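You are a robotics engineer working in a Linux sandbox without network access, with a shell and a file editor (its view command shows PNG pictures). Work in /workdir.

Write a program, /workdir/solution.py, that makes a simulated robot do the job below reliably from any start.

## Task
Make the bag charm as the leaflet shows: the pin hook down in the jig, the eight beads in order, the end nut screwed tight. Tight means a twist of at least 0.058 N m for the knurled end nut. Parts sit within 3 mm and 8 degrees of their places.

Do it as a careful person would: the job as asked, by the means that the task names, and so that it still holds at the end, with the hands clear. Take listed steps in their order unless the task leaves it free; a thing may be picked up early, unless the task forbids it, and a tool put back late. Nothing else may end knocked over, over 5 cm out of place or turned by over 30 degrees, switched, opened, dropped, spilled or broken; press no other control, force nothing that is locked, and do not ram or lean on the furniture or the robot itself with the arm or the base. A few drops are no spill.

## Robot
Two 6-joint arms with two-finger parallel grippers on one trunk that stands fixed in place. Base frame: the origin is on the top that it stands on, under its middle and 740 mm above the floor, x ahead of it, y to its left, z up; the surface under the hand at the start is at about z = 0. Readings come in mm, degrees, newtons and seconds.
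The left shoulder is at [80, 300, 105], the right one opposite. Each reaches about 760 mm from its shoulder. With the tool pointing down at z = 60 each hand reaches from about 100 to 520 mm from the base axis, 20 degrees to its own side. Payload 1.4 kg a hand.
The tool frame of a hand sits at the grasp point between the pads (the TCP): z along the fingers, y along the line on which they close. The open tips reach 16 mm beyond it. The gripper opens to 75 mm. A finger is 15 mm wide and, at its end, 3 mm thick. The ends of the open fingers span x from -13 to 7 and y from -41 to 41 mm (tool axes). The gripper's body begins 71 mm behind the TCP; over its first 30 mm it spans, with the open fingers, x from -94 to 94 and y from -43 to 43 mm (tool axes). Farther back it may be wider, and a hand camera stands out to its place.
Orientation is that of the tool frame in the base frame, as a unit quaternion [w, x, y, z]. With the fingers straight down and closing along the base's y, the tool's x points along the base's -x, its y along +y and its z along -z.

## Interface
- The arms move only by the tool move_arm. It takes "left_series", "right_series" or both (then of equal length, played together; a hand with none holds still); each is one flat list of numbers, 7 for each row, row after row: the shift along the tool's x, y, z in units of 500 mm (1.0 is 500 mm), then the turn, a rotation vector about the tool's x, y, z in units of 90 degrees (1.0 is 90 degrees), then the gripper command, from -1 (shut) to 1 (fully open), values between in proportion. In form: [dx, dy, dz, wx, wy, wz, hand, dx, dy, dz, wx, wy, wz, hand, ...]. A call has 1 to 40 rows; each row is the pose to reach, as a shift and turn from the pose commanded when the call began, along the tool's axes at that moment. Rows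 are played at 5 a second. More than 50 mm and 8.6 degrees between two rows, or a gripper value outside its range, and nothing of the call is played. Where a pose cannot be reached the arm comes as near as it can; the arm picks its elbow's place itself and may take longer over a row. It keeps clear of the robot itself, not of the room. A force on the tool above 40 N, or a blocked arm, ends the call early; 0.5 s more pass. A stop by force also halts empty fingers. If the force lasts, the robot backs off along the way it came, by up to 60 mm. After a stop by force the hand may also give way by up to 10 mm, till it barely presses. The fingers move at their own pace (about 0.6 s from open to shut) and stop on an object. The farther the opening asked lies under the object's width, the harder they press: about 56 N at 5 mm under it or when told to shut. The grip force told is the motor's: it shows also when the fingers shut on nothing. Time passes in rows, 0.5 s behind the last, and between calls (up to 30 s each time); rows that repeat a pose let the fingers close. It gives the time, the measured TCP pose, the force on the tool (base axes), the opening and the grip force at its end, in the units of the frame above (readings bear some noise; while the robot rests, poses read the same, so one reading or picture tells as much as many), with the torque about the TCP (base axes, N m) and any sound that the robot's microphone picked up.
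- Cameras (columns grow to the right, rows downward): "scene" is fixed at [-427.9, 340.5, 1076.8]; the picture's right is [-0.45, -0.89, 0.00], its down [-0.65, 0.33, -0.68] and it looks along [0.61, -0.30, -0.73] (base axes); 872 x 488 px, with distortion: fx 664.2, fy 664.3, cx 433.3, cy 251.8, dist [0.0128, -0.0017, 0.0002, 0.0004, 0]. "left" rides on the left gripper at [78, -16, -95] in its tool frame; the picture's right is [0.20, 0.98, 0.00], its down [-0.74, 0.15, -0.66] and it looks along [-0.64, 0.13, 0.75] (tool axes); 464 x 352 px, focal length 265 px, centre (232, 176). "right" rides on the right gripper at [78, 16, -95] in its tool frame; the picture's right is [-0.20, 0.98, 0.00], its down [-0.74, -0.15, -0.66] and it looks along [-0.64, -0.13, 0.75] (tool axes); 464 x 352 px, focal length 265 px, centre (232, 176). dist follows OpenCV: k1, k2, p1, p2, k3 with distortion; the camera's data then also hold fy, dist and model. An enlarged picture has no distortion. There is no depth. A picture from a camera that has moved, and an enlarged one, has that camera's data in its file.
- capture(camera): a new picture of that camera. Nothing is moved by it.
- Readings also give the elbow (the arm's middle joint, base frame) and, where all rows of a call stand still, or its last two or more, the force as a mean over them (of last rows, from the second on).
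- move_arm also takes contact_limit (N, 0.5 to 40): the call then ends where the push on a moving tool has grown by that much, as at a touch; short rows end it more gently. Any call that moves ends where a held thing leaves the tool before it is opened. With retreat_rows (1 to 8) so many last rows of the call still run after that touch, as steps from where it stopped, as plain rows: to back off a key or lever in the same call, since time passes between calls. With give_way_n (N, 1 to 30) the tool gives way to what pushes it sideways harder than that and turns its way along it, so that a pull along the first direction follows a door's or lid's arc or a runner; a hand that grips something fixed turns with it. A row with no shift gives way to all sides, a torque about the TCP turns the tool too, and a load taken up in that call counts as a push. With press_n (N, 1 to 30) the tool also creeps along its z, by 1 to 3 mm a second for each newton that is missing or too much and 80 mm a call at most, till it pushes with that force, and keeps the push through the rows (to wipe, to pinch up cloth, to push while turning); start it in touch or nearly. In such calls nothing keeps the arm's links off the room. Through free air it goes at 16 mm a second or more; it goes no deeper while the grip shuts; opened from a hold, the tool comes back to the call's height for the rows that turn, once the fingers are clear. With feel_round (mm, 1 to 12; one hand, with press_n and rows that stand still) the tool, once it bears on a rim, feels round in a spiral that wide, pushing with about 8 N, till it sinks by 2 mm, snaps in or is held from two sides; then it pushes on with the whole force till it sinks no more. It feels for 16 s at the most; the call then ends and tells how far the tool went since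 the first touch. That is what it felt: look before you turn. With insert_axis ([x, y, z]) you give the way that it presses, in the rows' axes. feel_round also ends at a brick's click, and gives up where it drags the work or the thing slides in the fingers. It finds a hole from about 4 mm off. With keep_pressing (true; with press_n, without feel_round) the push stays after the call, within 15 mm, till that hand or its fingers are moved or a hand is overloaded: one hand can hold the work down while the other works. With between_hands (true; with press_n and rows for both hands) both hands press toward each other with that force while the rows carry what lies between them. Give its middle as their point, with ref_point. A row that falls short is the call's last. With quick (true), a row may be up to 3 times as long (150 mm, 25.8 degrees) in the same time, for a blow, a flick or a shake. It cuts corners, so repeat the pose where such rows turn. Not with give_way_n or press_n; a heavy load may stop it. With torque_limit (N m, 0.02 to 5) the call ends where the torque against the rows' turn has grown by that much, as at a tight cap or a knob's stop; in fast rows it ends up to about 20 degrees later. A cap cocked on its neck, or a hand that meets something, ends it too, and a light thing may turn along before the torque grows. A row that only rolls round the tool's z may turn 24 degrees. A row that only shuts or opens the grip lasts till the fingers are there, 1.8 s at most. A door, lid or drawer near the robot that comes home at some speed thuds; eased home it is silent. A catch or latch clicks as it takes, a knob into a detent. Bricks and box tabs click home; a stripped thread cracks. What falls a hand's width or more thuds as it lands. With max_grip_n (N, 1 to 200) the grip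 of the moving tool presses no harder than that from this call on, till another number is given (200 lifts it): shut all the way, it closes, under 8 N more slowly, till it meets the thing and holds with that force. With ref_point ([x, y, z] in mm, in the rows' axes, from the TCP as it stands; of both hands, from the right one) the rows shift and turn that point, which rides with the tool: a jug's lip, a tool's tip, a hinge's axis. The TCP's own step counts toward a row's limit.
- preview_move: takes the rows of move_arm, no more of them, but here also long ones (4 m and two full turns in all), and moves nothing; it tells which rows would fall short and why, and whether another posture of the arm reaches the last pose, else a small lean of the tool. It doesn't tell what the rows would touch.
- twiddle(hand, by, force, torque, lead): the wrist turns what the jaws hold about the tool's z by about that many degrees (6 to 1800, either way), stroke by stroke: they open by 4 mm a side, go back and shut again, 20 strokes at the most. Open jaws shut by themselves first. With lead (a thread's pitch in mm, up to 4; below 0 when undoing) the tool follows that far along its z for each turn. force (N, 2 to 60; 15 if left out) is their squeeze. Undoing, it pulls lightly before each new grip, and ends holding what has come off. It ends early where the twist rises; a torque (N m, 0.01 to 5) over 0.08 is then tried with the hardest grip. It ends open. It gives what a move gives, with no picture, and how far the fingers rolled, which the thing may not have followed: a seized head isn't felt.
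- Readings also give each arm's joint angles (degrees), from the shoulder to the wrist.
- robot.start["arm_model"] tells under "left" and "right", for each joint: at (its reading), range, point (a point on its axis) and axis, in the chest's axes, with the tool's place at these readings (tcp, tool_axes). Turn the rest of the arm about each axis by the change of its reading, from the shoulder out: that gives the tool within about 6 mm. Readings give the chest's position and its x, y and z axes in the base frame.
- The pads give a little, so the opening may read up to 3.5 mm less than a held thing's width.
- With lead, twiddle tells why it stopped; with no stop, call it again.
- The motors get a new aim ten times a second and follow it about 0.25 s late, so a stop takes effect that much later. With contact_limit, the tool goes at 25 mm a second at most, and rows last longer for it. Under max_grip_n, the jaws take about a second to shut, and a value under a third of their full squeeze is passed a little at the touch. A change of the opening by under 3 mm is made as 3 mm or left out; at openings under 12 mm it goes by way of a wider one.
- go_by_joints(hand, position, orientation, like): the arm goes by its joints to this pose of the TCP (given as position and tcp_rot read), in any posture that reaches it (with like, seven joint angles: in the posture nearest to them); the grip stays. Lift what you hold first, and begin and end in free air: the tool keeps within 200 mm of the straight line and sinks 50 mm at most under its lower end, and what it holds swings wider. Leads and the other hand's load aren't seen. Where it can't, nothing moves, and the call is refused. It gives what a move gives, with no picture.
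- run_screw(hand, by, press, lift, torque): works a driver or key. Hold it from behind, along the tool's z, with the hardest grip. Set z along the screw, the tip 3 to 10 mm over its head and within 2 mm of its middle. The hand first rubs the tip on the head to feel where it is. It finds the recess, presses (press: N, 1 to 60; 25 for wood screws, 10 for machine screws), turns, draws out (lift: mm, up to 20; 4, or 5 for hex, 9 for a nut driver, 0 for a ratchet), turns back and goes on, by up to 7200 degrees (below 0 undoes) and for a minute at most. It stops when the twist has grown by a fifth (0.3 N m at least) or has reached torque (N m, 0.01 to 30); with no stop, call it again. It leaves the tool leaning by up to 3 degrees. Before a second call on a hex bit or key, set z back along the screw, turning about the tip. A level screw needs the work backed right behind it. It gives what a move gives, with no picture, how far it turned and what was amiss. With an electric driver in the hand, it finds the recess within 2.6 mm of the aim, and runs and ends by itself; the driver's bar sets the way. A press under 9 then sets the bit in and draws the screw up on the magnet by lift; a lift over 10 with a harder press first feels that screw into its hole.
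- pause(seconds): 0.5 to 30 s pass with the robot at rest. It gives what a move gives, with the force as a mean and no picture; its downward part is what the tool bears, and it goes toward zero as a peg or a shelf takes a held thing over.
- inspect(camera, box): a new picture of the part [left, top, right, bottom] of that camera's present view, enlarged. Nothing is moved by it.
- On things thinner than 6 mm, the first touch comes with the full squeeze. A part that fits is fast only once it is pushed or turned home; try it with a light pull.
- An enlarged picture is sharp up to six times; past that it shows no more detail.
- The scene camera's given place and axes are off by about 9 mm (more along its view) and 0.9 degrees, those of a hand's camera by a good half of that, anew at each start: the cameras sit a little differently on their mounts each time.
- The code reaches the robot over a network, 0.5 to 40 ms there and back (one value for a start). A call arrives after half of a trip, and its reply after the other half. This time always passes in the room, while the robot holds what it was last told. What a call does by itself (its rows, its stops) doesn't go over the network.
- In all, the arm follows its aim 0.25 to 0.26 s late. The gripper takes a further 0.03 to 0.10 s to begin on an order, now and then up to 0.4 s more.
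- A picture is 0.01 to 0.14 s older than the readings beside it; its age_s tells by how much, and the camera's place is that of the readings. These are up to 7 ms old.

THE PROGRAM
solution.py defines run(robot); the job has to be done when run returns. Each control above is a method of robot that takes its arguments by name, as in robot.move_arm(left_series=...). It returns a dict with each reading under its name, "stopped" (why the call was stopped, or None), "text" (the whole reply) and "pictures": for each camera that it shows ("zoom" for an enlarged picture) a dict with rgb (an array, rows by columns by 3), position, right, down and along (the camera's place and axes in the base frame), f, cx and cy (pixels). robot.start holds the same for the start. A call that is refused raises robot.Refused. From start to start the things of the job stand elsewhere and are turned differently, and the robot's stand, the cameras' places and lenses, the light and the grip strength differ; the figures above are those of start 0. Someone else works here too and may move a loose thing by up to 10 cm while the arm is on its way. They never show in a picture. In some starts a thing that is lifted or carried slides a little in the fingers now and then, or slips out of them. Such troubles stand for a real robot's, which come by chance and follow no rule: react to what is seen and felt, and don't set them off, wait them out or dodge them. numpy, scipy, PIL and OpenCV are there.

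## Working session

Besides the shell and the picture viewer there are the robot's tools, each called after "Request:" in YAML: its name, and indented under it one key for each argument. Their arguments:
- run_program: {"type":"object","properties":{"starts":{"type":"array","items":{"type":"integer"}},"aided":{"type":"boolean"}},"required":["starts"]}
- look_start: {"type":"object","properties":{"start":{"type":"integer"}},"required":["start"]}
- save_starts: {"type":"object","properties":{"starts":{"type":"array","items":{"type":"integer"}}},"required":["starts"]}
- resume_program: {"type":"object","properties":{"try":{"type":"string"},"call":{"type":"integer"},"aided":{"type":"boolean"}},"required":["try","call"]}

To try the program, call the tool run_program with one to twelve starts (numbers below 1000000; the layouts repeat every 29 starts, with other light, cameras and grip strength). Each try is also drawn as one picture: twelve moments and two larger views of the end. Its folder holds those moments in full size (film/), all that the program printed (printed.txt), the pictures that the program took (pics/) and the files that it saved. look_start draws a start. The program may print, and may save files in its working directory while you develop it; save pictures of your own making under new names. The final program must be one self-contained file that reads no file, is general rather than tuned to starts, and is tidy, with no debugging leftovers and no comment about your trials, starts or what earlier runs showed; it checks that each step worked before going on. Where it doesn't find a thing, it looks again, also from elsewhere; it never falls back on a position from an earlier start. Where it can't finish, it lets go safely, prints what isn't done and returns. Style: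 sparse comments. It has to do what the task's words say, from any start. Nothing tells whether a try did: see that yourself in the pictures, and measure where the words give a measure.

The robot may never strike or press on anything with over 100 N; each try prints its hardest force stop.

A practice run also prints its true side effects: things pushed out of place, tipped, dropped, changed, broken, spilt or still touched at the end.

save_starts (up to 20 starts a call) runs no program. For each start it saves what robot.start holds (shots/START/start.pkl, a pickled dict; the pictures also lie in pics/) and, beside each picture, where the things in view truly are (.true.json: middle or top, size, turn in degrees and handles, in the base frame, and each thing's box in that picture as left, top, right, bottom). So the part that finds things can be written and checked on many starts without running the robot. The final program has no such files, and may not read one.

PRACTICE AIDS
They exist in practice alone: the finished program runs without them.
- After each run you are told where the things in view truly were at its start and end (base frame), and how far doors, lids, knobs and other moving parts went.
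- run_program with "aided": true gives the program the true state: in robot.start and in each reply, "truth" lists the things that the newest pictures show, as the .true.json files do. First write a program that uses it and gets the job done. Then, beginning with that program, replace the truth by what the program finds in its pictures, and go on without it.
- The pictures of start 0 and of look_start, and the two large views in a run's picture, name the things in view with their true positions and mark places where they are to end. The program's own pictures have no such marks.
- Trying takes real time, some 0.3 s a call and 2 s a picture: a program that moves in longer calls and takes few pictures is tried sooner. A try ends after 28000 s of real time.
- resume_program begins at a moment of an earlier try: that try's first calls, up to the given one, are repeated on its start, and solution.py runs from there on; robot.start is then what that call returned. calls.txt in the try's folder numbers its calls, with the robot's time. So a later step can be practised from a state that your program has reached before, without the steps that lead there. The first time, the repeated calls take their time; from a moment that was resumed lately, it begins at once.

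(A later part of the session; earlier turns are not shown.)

```bash
cd /workdir; cat src/kin.py src/world.py src/arm.py
```

```text
"""Makes the beaded bag charm: pin into the jig, eight beads in order, end nut tight.

Lengths are in mm and angles in radians, unless a name or a call says degrees.
"""
import itertools

import cv2
import numpy as np
from scipy import ndimage
from scipy.optimize import least_squares
from scipy.spatial.transform import Rotation

SIDE = {"left": 1, "right": -1}
DOWN = np.diag([-1.0, 1.0, -1.0])
X, Y, UP = np.eye(3)
DEG = np.pi / 180


class Trouble(Exception):
    """A step did not work."""


# ---------------------------------------------------------------- geometry

def spin(axis, angle):
    angle = np.asarray(angle, float)
    i, j = (axis + 1) % 3, (axis + 2) % 3
    R = np.zeros(angle.shape + (3, 3))
    R[..., axis, axis] = 1
    R[..., i, i] = R[..., j, j] = np.cos(angle)
    R[..., j, i] = np.sin(angle)
    R[..., i, j] = -np.sin(angle)
    return R


def norm(v):
    return np.linalg.norm(v, axis=-1)


def unit(v):
    v = np.asarray(v, float)
    return v / np.maximum(norm(v), 1e-9)[..., None]


def turn(vector):
    return Rotation.from_rotvec(vector).as_matrix()


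def rotvec(R):
    return Rotation.from_matrix(R).as_rotvec()


def across(v, direction):
    return v - (v @ direction) * direction


def meeting_point(eyes, rays):
    flat = [np.eye(3) - np.outer(ray, ray) for ray in rays]
    return np.linalg.solve(sum(flat), sum(P @ eye for P, eye in zip(flat, eyes)))


def wrap(angle, period=2 * np.pi):
    return (angle + period / 2) % period - period / 2


def bearing(v):
    return np.arctan2(v[..., 1], v[..., 0])


def angle_between(a, b):
    return np.arccos(np.clip(np.sum(unit(a) * unit(b), -1), -1, 1))


def axes_along(z):
    """The least turn that brings the vertical to z."""
    axis = np.cross(UP, z)
    return turn((unit(axis) if norm(axis) > 1e-9 else X) * angle_between(UP, z))


def orient(heading, tilt):
    """Tool axes: the closing line level, the fingers leaning ahead by tilt."""
    return spin(2, heading) @ spin(1, -np.asarray(tilt)) @ DOWN


def grid(*ranges):
    return [g.ravel() for g in np.meshgrid(*ranges, indexing="ij")]


# -------------------------------------------------------------- kinematics

UPPER_ARM = np.array([0, 0, 264.0])
FOREARM = np.array([245.0, 0, 60])
WRIST = np.array([0, 0, -74.0])
HAND = np.array([-44, 0, -166.3])


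def shoulder(side):
    return np.array([60.0, 300.0 * SIDE[side], 105.0])


def chain(side, q):
    """Shoulder, elbow, wrist, wrist centre and TCP, and the tool's axes."""
    q = np.moveaxis(np.asarray(q, float), -1, 0)
    R = spin(2, q[0])
    points = [shoulder(side) + R @ (20 * X)]
    for pitch, link in ((q[1], UPPER_ARM), (q[2] - np.pi / 2, FOREARM), (q[3] - np.pi / 2, WRIST)):
        R = R @ spin(1, pitch)
        points.append(points[-1] + R @ link)
    R = R @ spin(0, -q[4]) @ spin(2, -q[5])
    points.append(points[-1] + R @ HAND)
    return np.stack(points, -2), R @ DOWN


def fk(side, q):
    points, R = chain(side, q)
    return points[..., 4, :], R


def ik(side, p, R):
    """Joint angles for a pose, and their least distance from a limit in degrees."""
    R = R @ DOWN
    c = p - R @ HAND - shoulder(side)
    yaw = bearing(c)
    M = spin(2, -yaw) @ R
    pitch = np.arctan2(M[..., 0, 2], M[..., 2, 2])
    x = norm(c[..., :2]) - 20 - WRIST[2] * np.sin(pitch)
    z = c[..., 2] - WRIST[2] * np.cos(pitch)
    upper, fore = norm(UPPER_ARM), norm(FOREARM)
    stretch = (x * x + z * z - upper ** 2 - fore ** 2) / (2 * upper * fore)
    bend = np.arccos(np.clip(stretch, -1, 1))
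    lean = np.arctan2(x, z) - np.arctan2(fore * np.sin(bend), upper + fore * np.cos(bend))
    elbow = bend + np.arctan2(FOREARM[2], FOREARM[0])
    q = np.stack([yaw, lean, elbow, pitch + np.pi - lean - elbow,
                  np.arcsin(np.clip(M[..., 1, 2], -1, 1)), -np.arctan2(M[..., 1, 0], M[..., 1, 1])], -1)
    return q, joint_room(q)


def joint_room(q):
    low, high = np.array([[-148, -88, 28, -88, -88, -118], [148, 118, 175, 88, 88, 118]])
    return np.minimum(q / DEG - low, high - q / DEG).min(-1)


def gravity_load(side, q):
    """Rough torque of the arm's weight about each joint, in N m."""
    points, R = chain(side, q)
    q = np.asarray(q)
    across = spin(2, q[..., 0]) @ Y
    wrist_axis = -spin(2, q[..., 0]) @ spin(1, q[..., 1:4].sum(-1) - np.pi) @ X
    axes = [across, across, across, wrist_axis, R[..., 2]]
    P = np.moveaxis(points, -2, 0)
    masses = [(1.4, (P[0] + P[1]) / 2), (1.0, (P[1] + P[2]) / 2), (0.45, (P[2] + P[3]) / 2),
              (0.4, P[3] + R @ [0, 0, 20]), (0.6, P[3] + R @ [8, 0, 90])]
    load = [sum(m * np.sum(np.cross(c - P[min(j, 3)], -UP) * axes[j], -1) for m, c in masses[j:])
            for j in range(5)]
    return 9.81e-3 * np.stack([0 * load[0]] + load, -1)


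# --------------------------------------------------------------- obstacles

LEAFLET_WIDTH, LEAFLET_LENGTH, LEAFLET_LEAN = 420.0, 297.0, 27 * DEG
# the camera mast and the arms' feet, as rods with a radius
POSTS = [(0 * UP, 40 * UP, 52), (0 * UP, np.array([-90.0, 0, 700]), 36)]
POSTS += [(shoulder(side) * [1, 1, 0], shoulder(side), 48) for side in SIDE]


def hand_spheres(side, opening):
    """The gripper as rows of x, y, z and radius in the tool's axes."""
    finger = [(14.4, (-3.5, 0.5, 4.4), 1.6), (10, (-7, -1, 4.6), 1.9), (5, (-11.5, -3.5, 4.6), 2.2),
              (-1, (-16, -6, 4.3), 2.6), (-8, (-20, -8, 3.5), 3.5), (-17, (-23, -10, 2), 6),
              (-30, (-30, -15, 0), 9), (-48, (-44, -23, -2), 13)]
    rows = [(x, s * (opening / 2 + r), z, r) for z, xs, r in finger for x in xs for s in (-1, 1)]
    rows += [(x, y, -86, 19) for x in (-77, -55, -33, -11) for y in (-26, 0, 26)]
    rows += [(-44, 0, -120, 34), (-44, 0, -166, 42), (82, -16 * SIDE[side], -100, 21),
             (50, -10 * SIDE[side], -115, 11), (15, -5 * SIDE[side], -128, 11)]
    return np.array(rows, float)


def arm_spheres(points, R, hand):
    """Centres and radii of spheres that cover an arm's links; the hand's come first."""
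    centres = [points[..., 4:, :] + hand[:, :3] @ np.swapaxes(R, -1, -2)]
    radii = [hand[:, 3]]
    for link, shares, radius in ((2, (0, 0.5), 44), (1, (0, 0.2, 0.4, 0.6, 0.8), 44), (0, (0.3, 0.55, 0.8), 38)):
        a, b = points[..., link:link + 1, :], points[..., link + 1:link + 2, :]
        centres.append(a + np.array(shares)[:, None] * (b - a))
        radii.append([radius] * len(shares))
    return np.concatenate(centres, -2), np.concatenate(radii)


def to_box(points, centre, yaw, half):
    d = np.abs((points - centre) @ spin(2, yaw)) - half
    return norm(np.maximum(d, 0)) + np.minimum(d.max(-1), 0)


def to_rod(points, a, b, radius):
    along = np.clip((points - a) @ (b - a) / max((b - a) @ (b - a), 1e-9), 0, 1)
    return norm(points - a - along[..., None] * (b - a)) - radius


def to_feet(points):
    plates = [to_box(points, shoulder(side) * [1, 1, 0], 0.0, np.array([37, 102, 20])) for side in SIDE]
    return np.min(plates + [to_rod(points, *post) for post in POSTS], 0)


def to_leaflet(points, foot, yaw):
    """The leaflet's lower edge runs along its x through foot; it leans back toward its y."""
    x, y, z = np.moveaxis((points - foot) @ spin(2, yaw), -1, 0)
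    d = np.stack([z * np.sin(LEAFLET_LEAN) - y * np.cos(LEAFLET_LEAN), np.abs(x) - LEAFLET_WIDTH / 2,
                  z - LEAFLET_LENGTH * np.cos(LEAFLET_LEAN)], -1)
    return norm(np.maximum(d, 0)) + np.minimum(d.max(-1), 0)


def find_path(start, goal, clearance, margin):
    """Joint-space corners of a short way that keeps the margin, except near its ends."""
    ends = clearance(np.array([start, goal])) - 1.0

    def clear(a, b):
        q = np.linspace(a, b, int(np.abs(b - a).sum() / (3 * DEG)) + 2)
        allowed = np.minimum(ends[0] + 150 * np.abs(q - start).max(1), ends[1] + 150 * np.abs(q - goal).max(1))
        return np.all(clearance(q) >= np.minimum(margin, allowed))

    def raised(q, by):
        return np.clip(q + by * np.array([0, -1.0, 0.2, 0.3, 0, 0]), [-9, -1.2, 0.6, -1.4, -9, -9], [9, 9, 2.9, 1.4, 9, 9])

    ways = [[]]
    for by in np.array([6, 12, 20, 30, 45]) * DEG:
        ways += [[raised((start + goal) / 2, by)], [raised(start, by), raised(goal, by)]]
    rng = np.random.default_rng(0)
    for spread in np.linspace(10, 45, 300) * DEG:
        vias = np.array([start, goal]) + rng.normal(0, spread, (2, 6)) * [0.6, 1, 1, 1, 0.6, 0.6]
        vias = raised(vias, spread)
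        if joint_room(vias).min() > 5:
            ways += [list(vias[:1]), list(vias[1:]), list(vias)]
    for vias in ways:
        path = [start] + vias + [goal]
        if all(clear(a, b) for a, b in zip(path, path[1:])):
            return path
    raise Trouble("no clear way for the arm")


# -------------------------------------------------------------------- arms

def picture_axes(picture):
    axes = np.array([picture["right"], picture["down"], picture["along"]], float).T
    return Rotation.from_matrix(axes).as_matrix()


class Arm:
    """One arm with its camera. Joint angles are the motors'; poses are true ones, by the calibration."""

    # joint offsets, sag per N m, camera shift and turn, shift and tilt of the arm's foot, wrist play
    USUAL = np.r_[np.array([0, 0.4, 0, 0, 0, 0, 0, 0.03, 0.08, 0.2, 0.6, 0]) * DEG, np.zeros(6), 2.7, 0, 0,
                  np.array([0, -0.9, 0.3]) * DEG]
    SPREAD = np.r_[np.array([1, 0.7, 0.7, 2.8, 1.8, 3, 0.001, 0.06, 0.1, 0.4, 0.6, 0.3]) * DEG, 3.5, 3.5, 9.0,
                   [0.5 * DEG] * 3, 3.5, 3.0, 3.0, np.array([0.35, 0.4, 0.2]) * DEG]

    def __init__(self, robot, side):
        self.robot, self.side = robot, side
        self.errors = self.USUAL.copy()
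        self.reading = robot.start
        self.aim = self.read_pose()
        self.grip, self.load, self.refused = self.opening, np.zeros((0, 4)), []
        picture = robot.start["pictures"][side]
        p, R = self.aim
        self.mount = R.T @ (picture["position"] - p), R.T @ picture_axes(picture)

    @property
    def opening(self):
        return self.reading[self.side + "_opening"]

    def read_pose(self):
        w, *xyz = self.reading[self.side + "_tcp_rot"]
        return np.array(self.reading[self.side + "_position"]), Rotation.from_quat(xyz + [w]).as_matrix()

    @property
    def joints(self):
        return ik(self.side, *self.read_pose())[0]

    @property
    def aimed_joints(self):
        return ik(self.side, *self.aim)[0]

    @property
    def pose(self):
        return self.pose_at(self.joints)

    @property
    def aimed_pose(self):
        return self.pose_at(self.aimed_joints)

    def joint_error(self, q, errors):
        load = gravity_load(self.side, q)
        return errors[:6] + errors[6:12] * load + np.eye(6)[4] * errors[23] * np.tanh(load / 0.1)

    def foot(self, errors):
        place, tilt = shoulder(self.side) * [1, 1, 0], turn([*errors[21:23], 0])
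        return place + errors[18:21] + 235 * errors[3] * X - tilt @ place, tilt

    def links(self, q, errors=None):
        errors = self.errors if errors is None else errors
        points, R = chain(self.side, q + self.joint_error(q, errors))
        shift, tilt = self.foot(errors)
        return shift + points @ tilt.T, tilt @ R

    def pose_at(self, q, errors=None):
        points, R = self.links(q, errors)
        return points[..., 4, :], R

    def reach(self, p, R):
        """Joint angles for a pose, and the room that the motors have left there in degrees."""
        shift, tilt = self.foot(self.errors)
        bent, room = ik(self.side, (p - shift) @ tilt, tilt.T @ R)
        q = bent - self.joint_error(bent - self.joint_error(bent - self.errors[:6], self.errors), self.errors)
        return q, np.minimum(joint_room(q), room + 3)

    def spheres(self, q, opening):
        return arm_spheres(*self.links(q), np.r_[hand_spheres(self.side, opening), self.load])

    def camera_in_tool(self, errors=None):
        errors = self.errors if errors is None else errors
        return self.mount[0] + self.mount[1] @ errors[12:15], self.mount[1] @ turn(errors[15:18])

    def camera_pose(self, q, errors=None):
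        p, R = self.pose_at(q, errors)
        shift, axes = self.camera_in_tool(errors)
        return p + R @ shift, R @ axes

    def picture_joints(self, picture):
        R = picture_axes(picture) @ self.mount[1].T
        return ik(self.side, picture["position"] - R @ self.mount[0], R)[0]

    def play(self, joints, grips=None, **options):
        """Plays joint angles as rows; gives why a limit among the options stopped them, or None."""
        points, axes = fk(self.side, joints)
        grips = np.broadcast_to(self.grip if grips is None else grips, len(joints))
        for first in range(0, len(joints), 40):
            part = slice(first, first + 40)
            p, R = self.aim
            rows = np.c_[(points[part] - p) @ R / 500, rotvec(R.T @ axes[part]) / (np.pi / 2),
                         np.clip(grips[part] / 37.5 - 1, -1, 1)]
            self.reading = self.robot.move_arm(**{self.side + "_series": rows.ravel().tolist()}, **options)
            self.aim, self.grip = (points[part][-1], axes[part][-1]), grips[part][-1]
            why = self.reading["stopped"]
            if why and "limit" in "".join(options) and self.opening > 1:
                self.aim = self.read_pose()
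                return why
            if why or (self.strayed(2.5) and any("out of reach" in key for key in self.reading)):
                self.aim = self.read_pose()
                self.refused.append(joints[part][-1])
                raise Trouble(why or "the arm fell short of a pose")
        return None

    def strayed(self, by):
        p, R = self.read_pose()
        return norm(p - self.aim[0]) + 150 * norm(rotvec(R.T @ self.aim[1])) > by

    def pace(self, joints, step):
        """Rows along a finely sampled way: even steps, eased at both ends."""
        points, axes = fk(self.side, joints)
        turns = norm(rotvec(np.swapaxes(axes[:-1], 1, 2) @ axes[1:]))
        cost = np.maximum(norm(np.diff(points, axis=0)) / step, turns / min(7.5 * DEG, step * 0.5 * DEG))
        cost = np.r_[0, np.cumsum(cost + 1e-9)]
        count = int(np.ceil(cost[-1])) + 1
        speed = np.ones(count)
        speed[[0, -1]] = 0.5
        at = np.cumsum(speed) / speed.sum() * cost[-1]
        return np.stack([np.interp(at, cost, j) for j in joints.T], 1)

    def follow(self, corners, step=36.0, grip=None):
        corners = [self.aimed_joints] + list(corners)
        fine = np.concatenate([np.linspace(a, b, 40) for a, b in zip(corners, corners[1:])])
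        self.play(self.pace(fine, step), grip)
        if self.strayed(10):
            self.aim = self.read_pose()

    def line(self, p, R=None, step=12.0, grip=None, **options):
        """Moves the aim straight to a pose."""
        p0, R0 = self.aimed_pose
        share = np.linspace(0, 1, 30)[:, None]
        swing = np.zeros(3) if R is None else rotvec(R0.T @ R)
        joints, room = self.reach(p0 + share * (p - p0), R0 @ turn(share * swing))
        if room.min() < min(0, room[0] - 0.5):
            raise Trouble("a pose is out of reach")
        return self.play(self.pace(joints, step), grip, **options)

    def shift(self, by, swing=(0, 0, 0), **options):
        p, R = self.aimed_pose
        return self.line(p + by, turn(swing) @ R, **options)

    def go(self, p, R=None, tolerance=0.7, tries=3, **options):
        """Moves straight until the pose that is read is the given one."""
        R = self.pose[1] if R is None else R
        for _ in range(tries):
            why = self.shift(p - self.pose[0], rotvec(R @ self.pose[1].T), **options)
            if why or norm(p - self.pose[0]) < tolerance:
                return why

    def set_grip(self, opening, **options):
        return self.play(np.array([self.aimed_joints] * 2), opening, **options)
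```

```bash
cd /workdir; cat src/scene.py src/plan.py
```

```text
# --------------------------------------------------------------- the bench

class Part:
    def __init__(self, kind, pose):
        self.kind, (self.p, self.R) = kind, pose
        self.placed = False

    @property
    def pose(self):
        return self.p, self.R

    def spheres(self):
        return np.array([[0, 0, 0, 0.6 * max(self.kind.width, self.kind.height)]])

    def distance(self, points):
        x, y, z = np.moveaxis((points - self.p) @ self.R, -1, 0)
        half = self.kind.width / 2
        if self.kind.square:
            return to_box(np.stack([x, y, z], -1), 0, 0.0, half)
        d = np.stack([np.hypot(x, y) - half + 2, np.abs(z) - self.kind.height / 2 + 2], -1)
        return norm(np.maximum(d, 0)) + np.minimum(d.max(-1), 0) - 2


class Pin(Part):
    def __init__(self, pose):
        super().__init__(PIN, pose)

    def spheres(self):
        return np.array([(0, 0, z, 9) for z in np.arange(-19, PIN_TIP, 16)])

    def at(self, z):
        return self.p + z * self.R[:, 2]

    def distance(self, points):
        hook = to_box((points - self.p) @ self.R, -12.5 * UP, 0.0, np.array([8.8, 6, 15.5]))
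        return np.minimum(hook, to_rod(points, self.p, self.at(PIN_TIP), 1.5))


def to_fixture(points, pose, boxes):
    """Distance to boxes (x, y, half length, half width, height) that stand on the table."""
    local = (points - pose[0]) @ pose[1]
    return np.min([to_box(local, np.array([x, y, 0]), 0.0, np.array(half)) for x, y, *half in boxes], 0)


BOARD_BOXES = [(0, 0, 85, 60, 10)] + [(x, y, 1.5, 1.5, 16) for x in (-55, 0, 55) for y in (-30, 30)]
CLUTTER_TOP = 85.0
JIG_BOXES = [(0, 0, 40, 25, JIG_TOP), (0, 0, 62, 13, 3), (-51, 0, 5, 5, 6), (51, 0, 5, 5, 6)]
REST_BOXES = [(0, 0, 65, 20, 6), (-50, 0, 5, 20, 25), (50, 0, 5, 20, 25)]


def coarse_spheres(side, q):
    centres, radii = arm_spheres(*chain(side, q), hand_spheres(side, 75))
    keep = (radii > 8) | (np.arange(len(radii)) % 5 == 0)
    return centres[..., keep, :], radii[keep]


def leeway(arm, q, other):
    """How far the arm is from where the robot's own guard, going by the motors' angles, would halt it."""
    centres, radii = coarse_spheres(arm.side, q)
    hand, reach = centres[..., :-10, :], radii[:-10]
    gaps = [to_rod(centres, *post) - radii - 16 for post in POSTS[:2]] + [to_feet(hand) - reach - 16]
    gaps += [to_rod(hand, *post) - reach - 28 for post in POSTS[2:]]
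    gaps.append((norm(hand[..., None, :] - centres[..., None, -3:, :]) - radii[-3:]).min(-1) - reach - 10)
    if other:
        others, sizes = coarse_spheres(other.side, other.joints)
        gaps.append((norm(centres[..., None, :] - others) - sizes).min(-1) - radii - 40)
    return np.concatenate(gaps, -1).min(-1)


class Bench:
    """The cameras, the arms and what is known of the things on the table."""

    def __init__(self, robot):
        self.robot = robot
        self.arms = {side: Arm(robot, side) for side in SIDE}
        self.scene = FixedCamera(robot.start["pictures"]["scene"])
        self.cameras = [self.scene] + list(self.arms.values())
        self.tables = {}
        for camera in self.cameras:
            self.note_table(camera, robot.start["pictures"][camera.side]["rgb"])
        self.leaflet, self.leaflet_doubt = None, 70.0
        self.boards, self.jig, self.rest, self.clutter = [], None, None, None
        self.pin, self.parts, self.views = None, [], []
        self.grasp, self.tight = None, False

    def other(self, arm):
        return self.arms["left" if arm.side == "right" else "right"]

    def add(self, part):
        if part.kind is PIN:
            self.pin = part
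        else:
            self.parts.append(part)

    def remove(self, part):
        self.pin = None if part is self.pin else self.pin
        self.parts = [other for other in self.parts if other is not part]

    def charm(self):
        """The parts that are in place, from the pin up."""
        return [part for part in [self.pin] + self.parts if part is not None and part.placed]

    def stack_top(self):
        """How far up the pin the beads reach."""
        return COLLAR + sum(part.kind.height for part in self.charm()[1:] if part.kind is not NUT)

    def note_table(self, camera, rgb):
        colour = table_colour(rgb)
        if colour is not None:
            self.tables.setdefault(camera.side, []).append(colour)

    def make_view(self, camera, picture):
        seen = self.tables.get(camera.side) or sum(self.tables.values(), [])
        view = View(camera, picture, np.median(seen, 0))
        view.hands = [(arm, view.joints if arm is camera else arm.joints, arm.opening) for arm in self.arms.values()]
        view.update()
        return view

    def capture(self, camera):
        picture = self.robot.capture(camera=camera.side)["pictures"][camera.side]
        self.note_table(camera, picture["rgb"])
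        return self.make_view(camera, picture)

    def zoom(self, camera, uv, factor):
        size = np.array(self.robot.start["pictures"][camera.side]["rgb"].shape[1::-1])
        half = size / (2 * np.clip(factor, 1, 6))
        uv = np.clip(uv, half, size - half)
        box = np.r_[uv - half, uv + half].round(2).tolist()
        return self.make_view(camera, self.robot.inspect(camera=camera.side, box=box)["pictures"]["zoom"])

    def close_up(self, camera, place, radius):
        """An enlarged picture of what lies within radius of a place."""
        picture = self.robot.start["pictures"][camera.side]
        eye, axes = camera.camera_pose(camera.joints)
        v = (place - eye) @ axes
        uv = v[:2] / v[2] * picture["f"] + [picture["cx"], picture["cy"]]
        return self.zoom(camera, uv, len(picture["rgb"]) / 2 / (radius * picture["f"] * norm(v) / v[2] ** 2))

    def hidden(self, view):
        """The pixels in which the robot or the leaflet may show."""
        mask = paint_hull(view, leaflet_points(*self.leaflet, self.leaflet_doubt / 2))
        for arm, q, opening in view.hands:
            mask |= paint_spheres(view, *arm.spheres(q, opening))
        for a, b, radius in POSTS:
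            mask |= paint_spheres(view, np.linspace(a, b, int(norm(b - a) / 25) + 2), np.full(99, radius))
        if view.camera is self.scene:
            dark = cv2.blur(view.rgb[..., 0], (5, 5)) < 0.6 * np.exp(view.table[0])
            size = int(view.f / 35)
            mask |= cv2.dilate(cv2.erode(dark.astype(np.uint8), np.ones((size, size))), np.ones((2 * size,) * 2)) > 0
        return mask

    def fixtures(self):
        found = [(board, BOARD_BOXES) for board in self.boards] + [(self.jig, JIG_BOXES), (self.rest, REST_BOXES)]
        return [(pose, boxes) for pose, boxes in found if pose is not None]

    def ground(self, p):
        """The level of what lies under a point."""
        under = [boxes[0][4] for pose, boxes in self.fixtures() if to_fixture(p * [1, 1, 0], pose, boxes[:1]) < 0]
        return max(under, default=0.0)

    def distance(self, points, without=()):
        """From points to the nearest thing that is not an arm."""
        foot, yaw = self.leaflet
        slide = spin(2, yaw) @ X * self.leaflet_doubt
        d = [to_leaflet(points, foot + s * slide, yaw) - self.leaflet_doubt / 4 for s in (-1, 1)]
        d = np.min(d + [to_feet(points), points[..., 2] - (CLUTTER_TOP if self.clutter is None else 0)], 0)
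        low = points[..., 2] < 90
        for pose, boxes in self.fixtures():
            if not any(pose is thing for thing in without):
                near = low & (norm(points - pose[0]) < 190)
                d[near] = np.minimum(d[near], to_fixture(points[near], pose, boxes))
        if self.clutter is not None and not any(self.clutter is thing for thing in without):
            d = np.minimum(d, np.hypot(Mosaic.at(self.clutter, points), np.maximum(points[..., 2] - CLUTTER_TOP, 0)))
        for thing in self.parts + [self.pin]:
            if thing is not None and not any(thing is other for other in without):
                near = norm(points - thing.p) < (260 if thing is self.pin else 90)
                d[near] = np.minimum(d[near], thing.distance(points[near]))
        return d

    def clearance(self, arm, q, opening=None, without=()):
        """The least gap between the arm and anything else: as it is, or empty at the given opening."""
        if opening is None:
            hand = np.r_[hand_spheres(arm.side, max(arm.opening, arm.grip)), arm.load]
        else:
            hand = hand_spheres(arm.side, opening)
        centres, radii = arm_spheres(*arm.links(q), hand)
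        room = (self.distance(centres[..., :-3, :], without) - 1.15 * radii[:-3]).min(-1)
        other = None if any(self.other(arm) is thing for thing in without) else self.other(arm)
        if other:
            bulky = (radii > 8) | (np.arange(len(radii)) % 5 == 0)
            room = np.minimum(room, (self.to_arm(other, centres[..., bulky, :]) - radii[bulky]).min(-1) - 15)
        for refused in arm.refused:
            room = np.minimum(room, 8 * (np.abs(q - refused).max(-1) / DEG - 4))
        return np.minimum(room, 4 * leeway(arm, q, other))

    def to_arm(self, arm, points, q=None):
        centres, radii = arm.spheres(arm.joints if q is None else q, arm.opening)
        bulky = (radii > 5) | (np.arange(len(radii)) % 5 == 0)
        return (norm(points[..., None, :] - centres[bulky]) - radii[bulky]).min(-1)

    def sight(self, eyes, target, arms, without=(), skip=5.0):
        """How clear the lines from eyes to the target are: the least gap beside them, per distance from it."""
        steps = skip + np.array([0, 3, 7, 12, 20, 30, 45, 60, 80, 100, 125, 150, 180, 220, 270, 330, 400, 480])
        steps = np.minimum(steps, norm(eyes - target)[..., None] - 40)
        points = target + unit(eyes - target)[..., None, :] * steps[..., None]
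        gaps = np.min([self.distance(points, without)] + [self.to_arm(arm, points) for arm in arms], 0)
        return (gaps / np.minimum(steps, 60)).min(-1)

    def make_room(self, arm, q, margin):
        """Parks the other arm if it is in the way of these joint angles, or of any in a row of them."""
        if (self.clearance(arm, q) < np.minimum(self.clearance(arm, q, without=[self.other(arm)]), margin)).any():
            self.park(self.other(arm), q)

    def travel(self, arm, q, margin=22.0, **options):
        """Takes the arm to these joint angles; the other arm gives way if it has to."""
        self.make_room(arm, q, margin)
        try:
            path = find_path(arm.joints, q, lambda qs: self.clearance(arm, qs), margin)
        except Trouble:
            self.park(self.other(arm), q)
            path = find_path(arm.joints, q, lambda qs: self.clearance(arm, qs), margin / 2)
        arm.follow(path[1:], **options)

    def polar_pose(self, arm, inward, radius, height, swing, tilt):
        """Joints for a pose given about the shoulder (degrees), drawn in until it is clear; or None."""
        direction = -SIDE[arm.side] * inward * DEG
        radii = np.arange(radius, 130, -20.0)
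        points = shoulder(arm.side) * [1, 1, 0] + radii[:, None] * (spin(2, direction) @ X) + height * UP
        q, room = arm.reach(points, orient(direction - SIDE[arm.side] * swing * DEG, tilt * DEG))
        good = np.flatnonzero((room > 4) & (self.clearance(arm, q) > 18))
        return q[good[0]] if len(good) else None

    def park(self, arm, others_goal=None):
        """Folds the arm beside its foot, clear of where the other arm is to go."""
        other = self.other(arm)
        for inward in (-60, -80, -30, 0, 30, 60, -110, 90):
            q = self.polar_pose(arm, inward, 190, 190, 0, 15)
            if q is None:
                continue
            centres, radii = arm.spheres(q, arm.opening)
            goals = np.reshape([] if others_goal is None else others_goal, (-1, 6))
            if all((self.to_arm(other, centres, goal) - radii).min() > 65 for goal in goals):
                return arm.follow(find_path(arm.joints, q, lambda qs: self.clearance(arm, qs), 22)[1:])

    def look(self, arm, target, merit, ranges=(190, 240, 300, 370), without=(), skip=5.0):
        """Points the arm's camera at the target from the clear place whose direction has most merit."""
        heading, tilt, far = grid(np.arange(0, 360, 10) * DEG, np.arange(-20, 75, 10) * DEG, ranges)
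        R = orient(heading, tilt)
        place, axes = arm.camera_in_tool()
        way = R @ unit(axes @ [0, -0.15, 1])
        eye = target - far[:, None] * way
        q, room = arm.reach(eye - R @ place, R)
        keep = (room > 6) & ((eye - R @ place)[:, 2] > 60)
        keep[keep] = self.clearance(arm, q[keep], 75) > 22
        if not keep.any():
            raise Trouble("no place to look from")
        q, eye, far, way = q[keep], eye[keep], far[keep], way[keep]
        clear = np.minimum(self.sight(eye, target, [self.other(arm)], without, skip), 0.15)
        score = merit(-way) + 8 * clear - far / 700 - 0.15 * np.abs(q - arm.joints).max(1)
        best = q[score.argmax()]
        if np.abs(best - arm.joints).max() > 4 * DEG or arm.grip < 70:
            self.travel(arm, best, grip=75)


# ---------------------------------------------------------------- planning

LIFT, RETREAT = 50.0, 40.0


class Grasp:
    """How an arm holds a part: the part's place and axes in the tool's axes."""

    def __init__(self, arm, part, p, R, width, opening):
        self.arm, self.part, self.p, self.R = arm, part, p, R
        self.width, self.opening = width, opening

    def tool(self, p, R):
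        """The tool's pose that gives the part this pose."""
        R = R @ self.R.T
        return p - R @ self.p, R

    def held(self):
        p, R = self.arm.pose
        return p + R @ self.p, R @ self.R

    def note(self, p, R):
        """Takes this as the part's present pose."""
        place, axes = self.arm.pose
        self.p, self.R = (p - place) @ axes, axes.T @ R
        spheres = self.part.spheres()
        self.arm.load = np.c_[self.p + spheres[:, :3] @ self.R.T, spheres[:, 3]]

    def bring(self, p, R, **options):
        return self.arm.go(*self.tool(p, R), **options)


def ways_to_take(part, by_ends):
    """Tool axes in the part's axes, the point on its axis to grip and the width there."""
    kind, tilts = part.kind, np.arange(-180, 180, 5) * DEG
    if kind is PIN:
        around, tilt, station = grid(np.arange(0, 360, 10) * DEG, tilts, [36.0, 50, 65, 80, 95])
        return orient(around, tilt), station, np.full(len(tilt), kind.width)
    around, tilt = grid(np.arange(0, 360, 90 if kind.square else 10) * DEG, tilts)
    axes, widths = orient(around, tilt), np.full(len(tilt), kind.width)
    if by_ends:
        axes = np.concatenate([axes] + [spin(0, s * np.pi / 2) @ orient(0.0, tilts) for s in (-1, 1)])
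        widths = np.r_[widths, np.full(2 * len(tilts), kind.height)]
    return axes, np.zeros(len(axes)), widths


def grasps(bench, arm, part, by_ends, without):
    """The ways in which the arm can take the part where it lies, with their merits."""
    axes, station, width = ways_to_take(part, by_ends)
    way, depth = grid(np.flatnonzero((part.R @ axes)[:, 2, 2] < -0.67), [9.0, 11, 12.5, 14, 14.8])
    R = part.R @ axes[way]
    point = np.c_[np.interp(depth, [9, 15], [-1.5, 1.5]), 0 * depth, depth]
    hold = point - station[way, None] * axes[way, 2]
    p = part.p - np.einsum("nij,nj->ni", R, hold)
    q, room = arm.reach(np.array([p, p - 15 * R[..., 2], p - LIFT * R[..., 2], p + 15 * UP, p + LIFT * UP]), R)
    room, gap, play = room.min(0), np.zeros(len(p)), np.zeros(len(p))
    without = [part, bench.other(arm), *without]
    deepest = np.full(len(axes), np.inf)
    for size, deep in itertools.product(np.unique(width), np.unique(depth)):
        test = np.flatnonzero((room > 4) & (width[way] == size) & (depth == deep) & (deepest[way] > deep - 2.2))
        for slack in (5.0, 9.0, 16.0):
            found = bench.clearance(arm, q[0, test], size + slack + 3, without)
            test, found = test[found > 1], found[found > 1]
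            clear = bench.clearance(arm, q[1:, test], size + slack + 3, without).min(0) > 2
            test = test[clear]
            gap[test], play[test] = found[clear], slack
        deepest[way[test]] = np.minimum(deepest[way[test]], deep)
    merit = (0.2 * np.minimum(gap, 4) + 0.08 * play + 0.03 * np.minimum(room, 25) - 0.25 * np.maximum(depth - 10, 0)
             - 0.01 * station[way] - 2 * np.abs(R[:, 2, 1]))
    return [(merit[i], Grasp(arm, part, hold[i], axes[way[i]].T, width[way[i]], width[way[i]] + play[i]))
            for i in np.flatnonzero(play > 0)]


def placing(bench, grasp, axes, places, need, merit=0.0):
    """The best of these axes for taking the part down through the places, the first `need` at least.

    Gives its merit, the axes, the first place and the last clear one; or None.
    """
    arm = grasp.arm
    places = np.broadcast_to(places, (len(axes),) + np.shape(places)[-2:])
    p, R = grasp.tool(places, axes[:, None])
    q, room = arm.reach(p, R)
    room = np.minimum.accumulate(np.minimum(room, arm.reach(p[:, -1:] - RETREAT * R[..., 2], R)[1] + 3), 1)
    merit = merit + 0.03 * np.minimum(room[:, need - 1], 25)
    rows = np.flatnonzero((room[:, need - 1] > 5) & (merit > -5))
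    rows = rows[np.argsort(-merit[rows])[:24]]
    gap = np.minimum.accumulate(bench.clearance(arm, q[rows], grasp.width + 10, [grasp.part, bench.other(arm)]), 1)
    count = np.sum((gap > 1.5) & (room[rows] > 5), 1)
    options = [(merit[i] + 0.005 * norm(places[i, n - 1] - places[i, 0]) + 0.1 * min(clear, 5),
                axes[i], places[i, 0], places[i, n - 1]) for i, n, clear in zip(rows, count, gap[:, need - 1]) if n >= need]
    return max(options, key=lambda option: option[0], default=None)


def plan(bench, part, goal, by_ends=False, without=()):
    """The best grasp from which goal(grasp) finds a placing, or None."""
    best = {}
    for arm in bench.arms.values():
        for merit, grasp in grasps(bench, arm, part, by_ends, without):
            pose = np.r_[grasp.R[:, 2], grasp.R[:, 0] if part.kind is PIN else [], grasp.p @ grasp.R[:, 2] // 15]
            key = arm, tuple(np.round(pose if part.kind is PIN else pose[:3], 2))
            if key not in best or merit > best[key][0]:
                best[key] = merit, grasp
    options = [(merit + found[0], grasp) for merit, grasp in best.values() for found in [goal(grasp)] if found]
    return max(options, key=lambda option: option[0], default=(0, None))[1]


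def into_jig(bench):
    centre, R = bench.jig
    places = centre + (JIG_TOP + np.array([[50], [35], [15], [0]])) * UP
    return lambda grasp: placing(bench, grasp, R @ spin(2, [0, np.pi]), places, 4)


def slant_merit(grasp):
    return -1.5 * np.abs(grasp.R[0, 2] * np.sign(grasp.R[2, 2]) - 0.45)


def onto_pin(bench, kind, seat):
    """The goal of a bead whose middle is to come to this height on the pin."""
    axes = bench.jig[1] @ spin(2, np.arange(0, 360, 90 if kind.square else 10) * DEG)
    axes = np.r_[axes, axes @ spin(0, np.pi)]
    heights = np.arange(seat, PIN_TIP + kind.height / 2 + 32, 6.0)[::-1]
    need = np.sum(heights > PIN_TIP - kind.height / 2 - 10)
    places = bench.pin.p + heights[:, None] * bench.pin.R[:, 2]
    return lambda grasp: placing(bench, grasp, axes, places, need, slant_merit(grasp))


def clear_turns(bench, grasp, place):
    """The longest clockwise row of yaws that a part held upright can take at a place and above it."""
    arm, yaws = grasp.arm, np.arange(0, -720, -5) * DEG
    q, room = arm.reach(*grasp.tool(place + np.array([[[0]], [[15]], [[32]]]) * UP, spin(2, yaws[:72])))
    good = (room > 5).all(0)
    if good.any():
        good[good] = bench.clearance(arm, q[:, good], grasp.opening, [grasp.part, bench.pin, bench.other(arm)]).min(0) > 1.5
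    rows = ndimage.label(np.tile(good, 2))[0]
    yaws = yaws[rows == np.bincount(rows, rows > 0).argmax()] if good.any() else yaws[:0]
    return yaws[max(0, len(yaws) - 29) // 2:][:29]


def onto_thread(bench, place):
    """The goal of the nut: over the pin, with room to turn it clockwise."""
    def goal(grasp):
        yaws = clear_turns(bench, grasp, place)
        return (len(yaws) / 20 + slant_merit(grasp), spin(2, yaws[1]), place + 30 * UP, place) if len(yaws) > 8 else None
    return goal


def crown_grasp(bench, part, place):
    """A grasp of the charm's top at a place that leaves room to turn, and its yaws."""
    options = [Grasp(arm, part, 13.3 * UP, orient(0.0, tilt * DEG).T, part.kind.width, 26.0)
               for tilt in (30, 25, 35, 40) for arm in bench.arms.values()]
    options = [(grasp, clear_turns(bench, grasp, place)) for grasp in options]
    grasp, yaws = max(options, key=lambda option: min(len(option[1]), 22))
    if len(yaws) < 9:
        raise Trouble("there is no room at the top of the charm")
    return grasp, yaws


def free_spot(bench, arm, part):
    inward, radius = grid(np.arange(-40, 100, 5) * DEG, np.arange(220, 400, 20.0))
    spots = shoulder(arm.side) * [1, 1, 0] + radius[:, None] * (spin(2, -SIDE[arm.side] * inward) @ X)
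    radii = np.arange(0, 130 if part.kind is PIN else 80, 12)
    heights = bench.distance(spots[:, None, None] + np.array([ring(r, 24, 24) for r in radii]), [part]).min(2)
    return spots[np.argmax(np.cumprod(heights > 22, 1).sum(1) - norm(spots - bench.jig[0]) / 200)]


def onto_table(bench, part):
    """The goal of a part that is put down in a free place, upright or pointing away from the arm."""
    spots = {arm: free_spot(bench, arm, part) for arm in bench.arms.values()}
    heading, tilt = grid(np.arange(0, 360, 15) * DEG, np.arange(-30, 36, 5) * DEG)
    kind, is_pin = part.kind, part.kind is PIN

    def goal(grasp):
        axes = orient(heading, tilt) @ grasp.R
        axis = axes[..., 2]
        slant = np.arccos(np.clip(axis[:, 2], -1, 1)) / DEG
        outward = unit(axis[:, :2]) @ unit(spots[grasp.arm] - shoulder(grasp.arm.side))[:2]
        if kind.name not in ("nut", "pin"):
            slant, outward = np.minimum(slant, 180 - slant), np.abs(outward)
        merit = np.select([slant < 16, np.abs(slant - 90) < (3 if is_pin else 31), slant > 170],
                          [4 - slant / 10, 2 * outward - np.abs(slant - 90) / 20, -3.0], -9.0)
        low = np.full(len(axes), 7.5) if is_pin else -(axes[:, 2] @ kind.shape.points.T).min(1)
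        places = spots[grasp.arm] - 60 * is_pin * axis[:, None] + (low[:, None] + [LIFT, 20, 1.5])[..., None] * UP
        return placing(bench, grasp, axes, places, 3, merit)
    return goal
```

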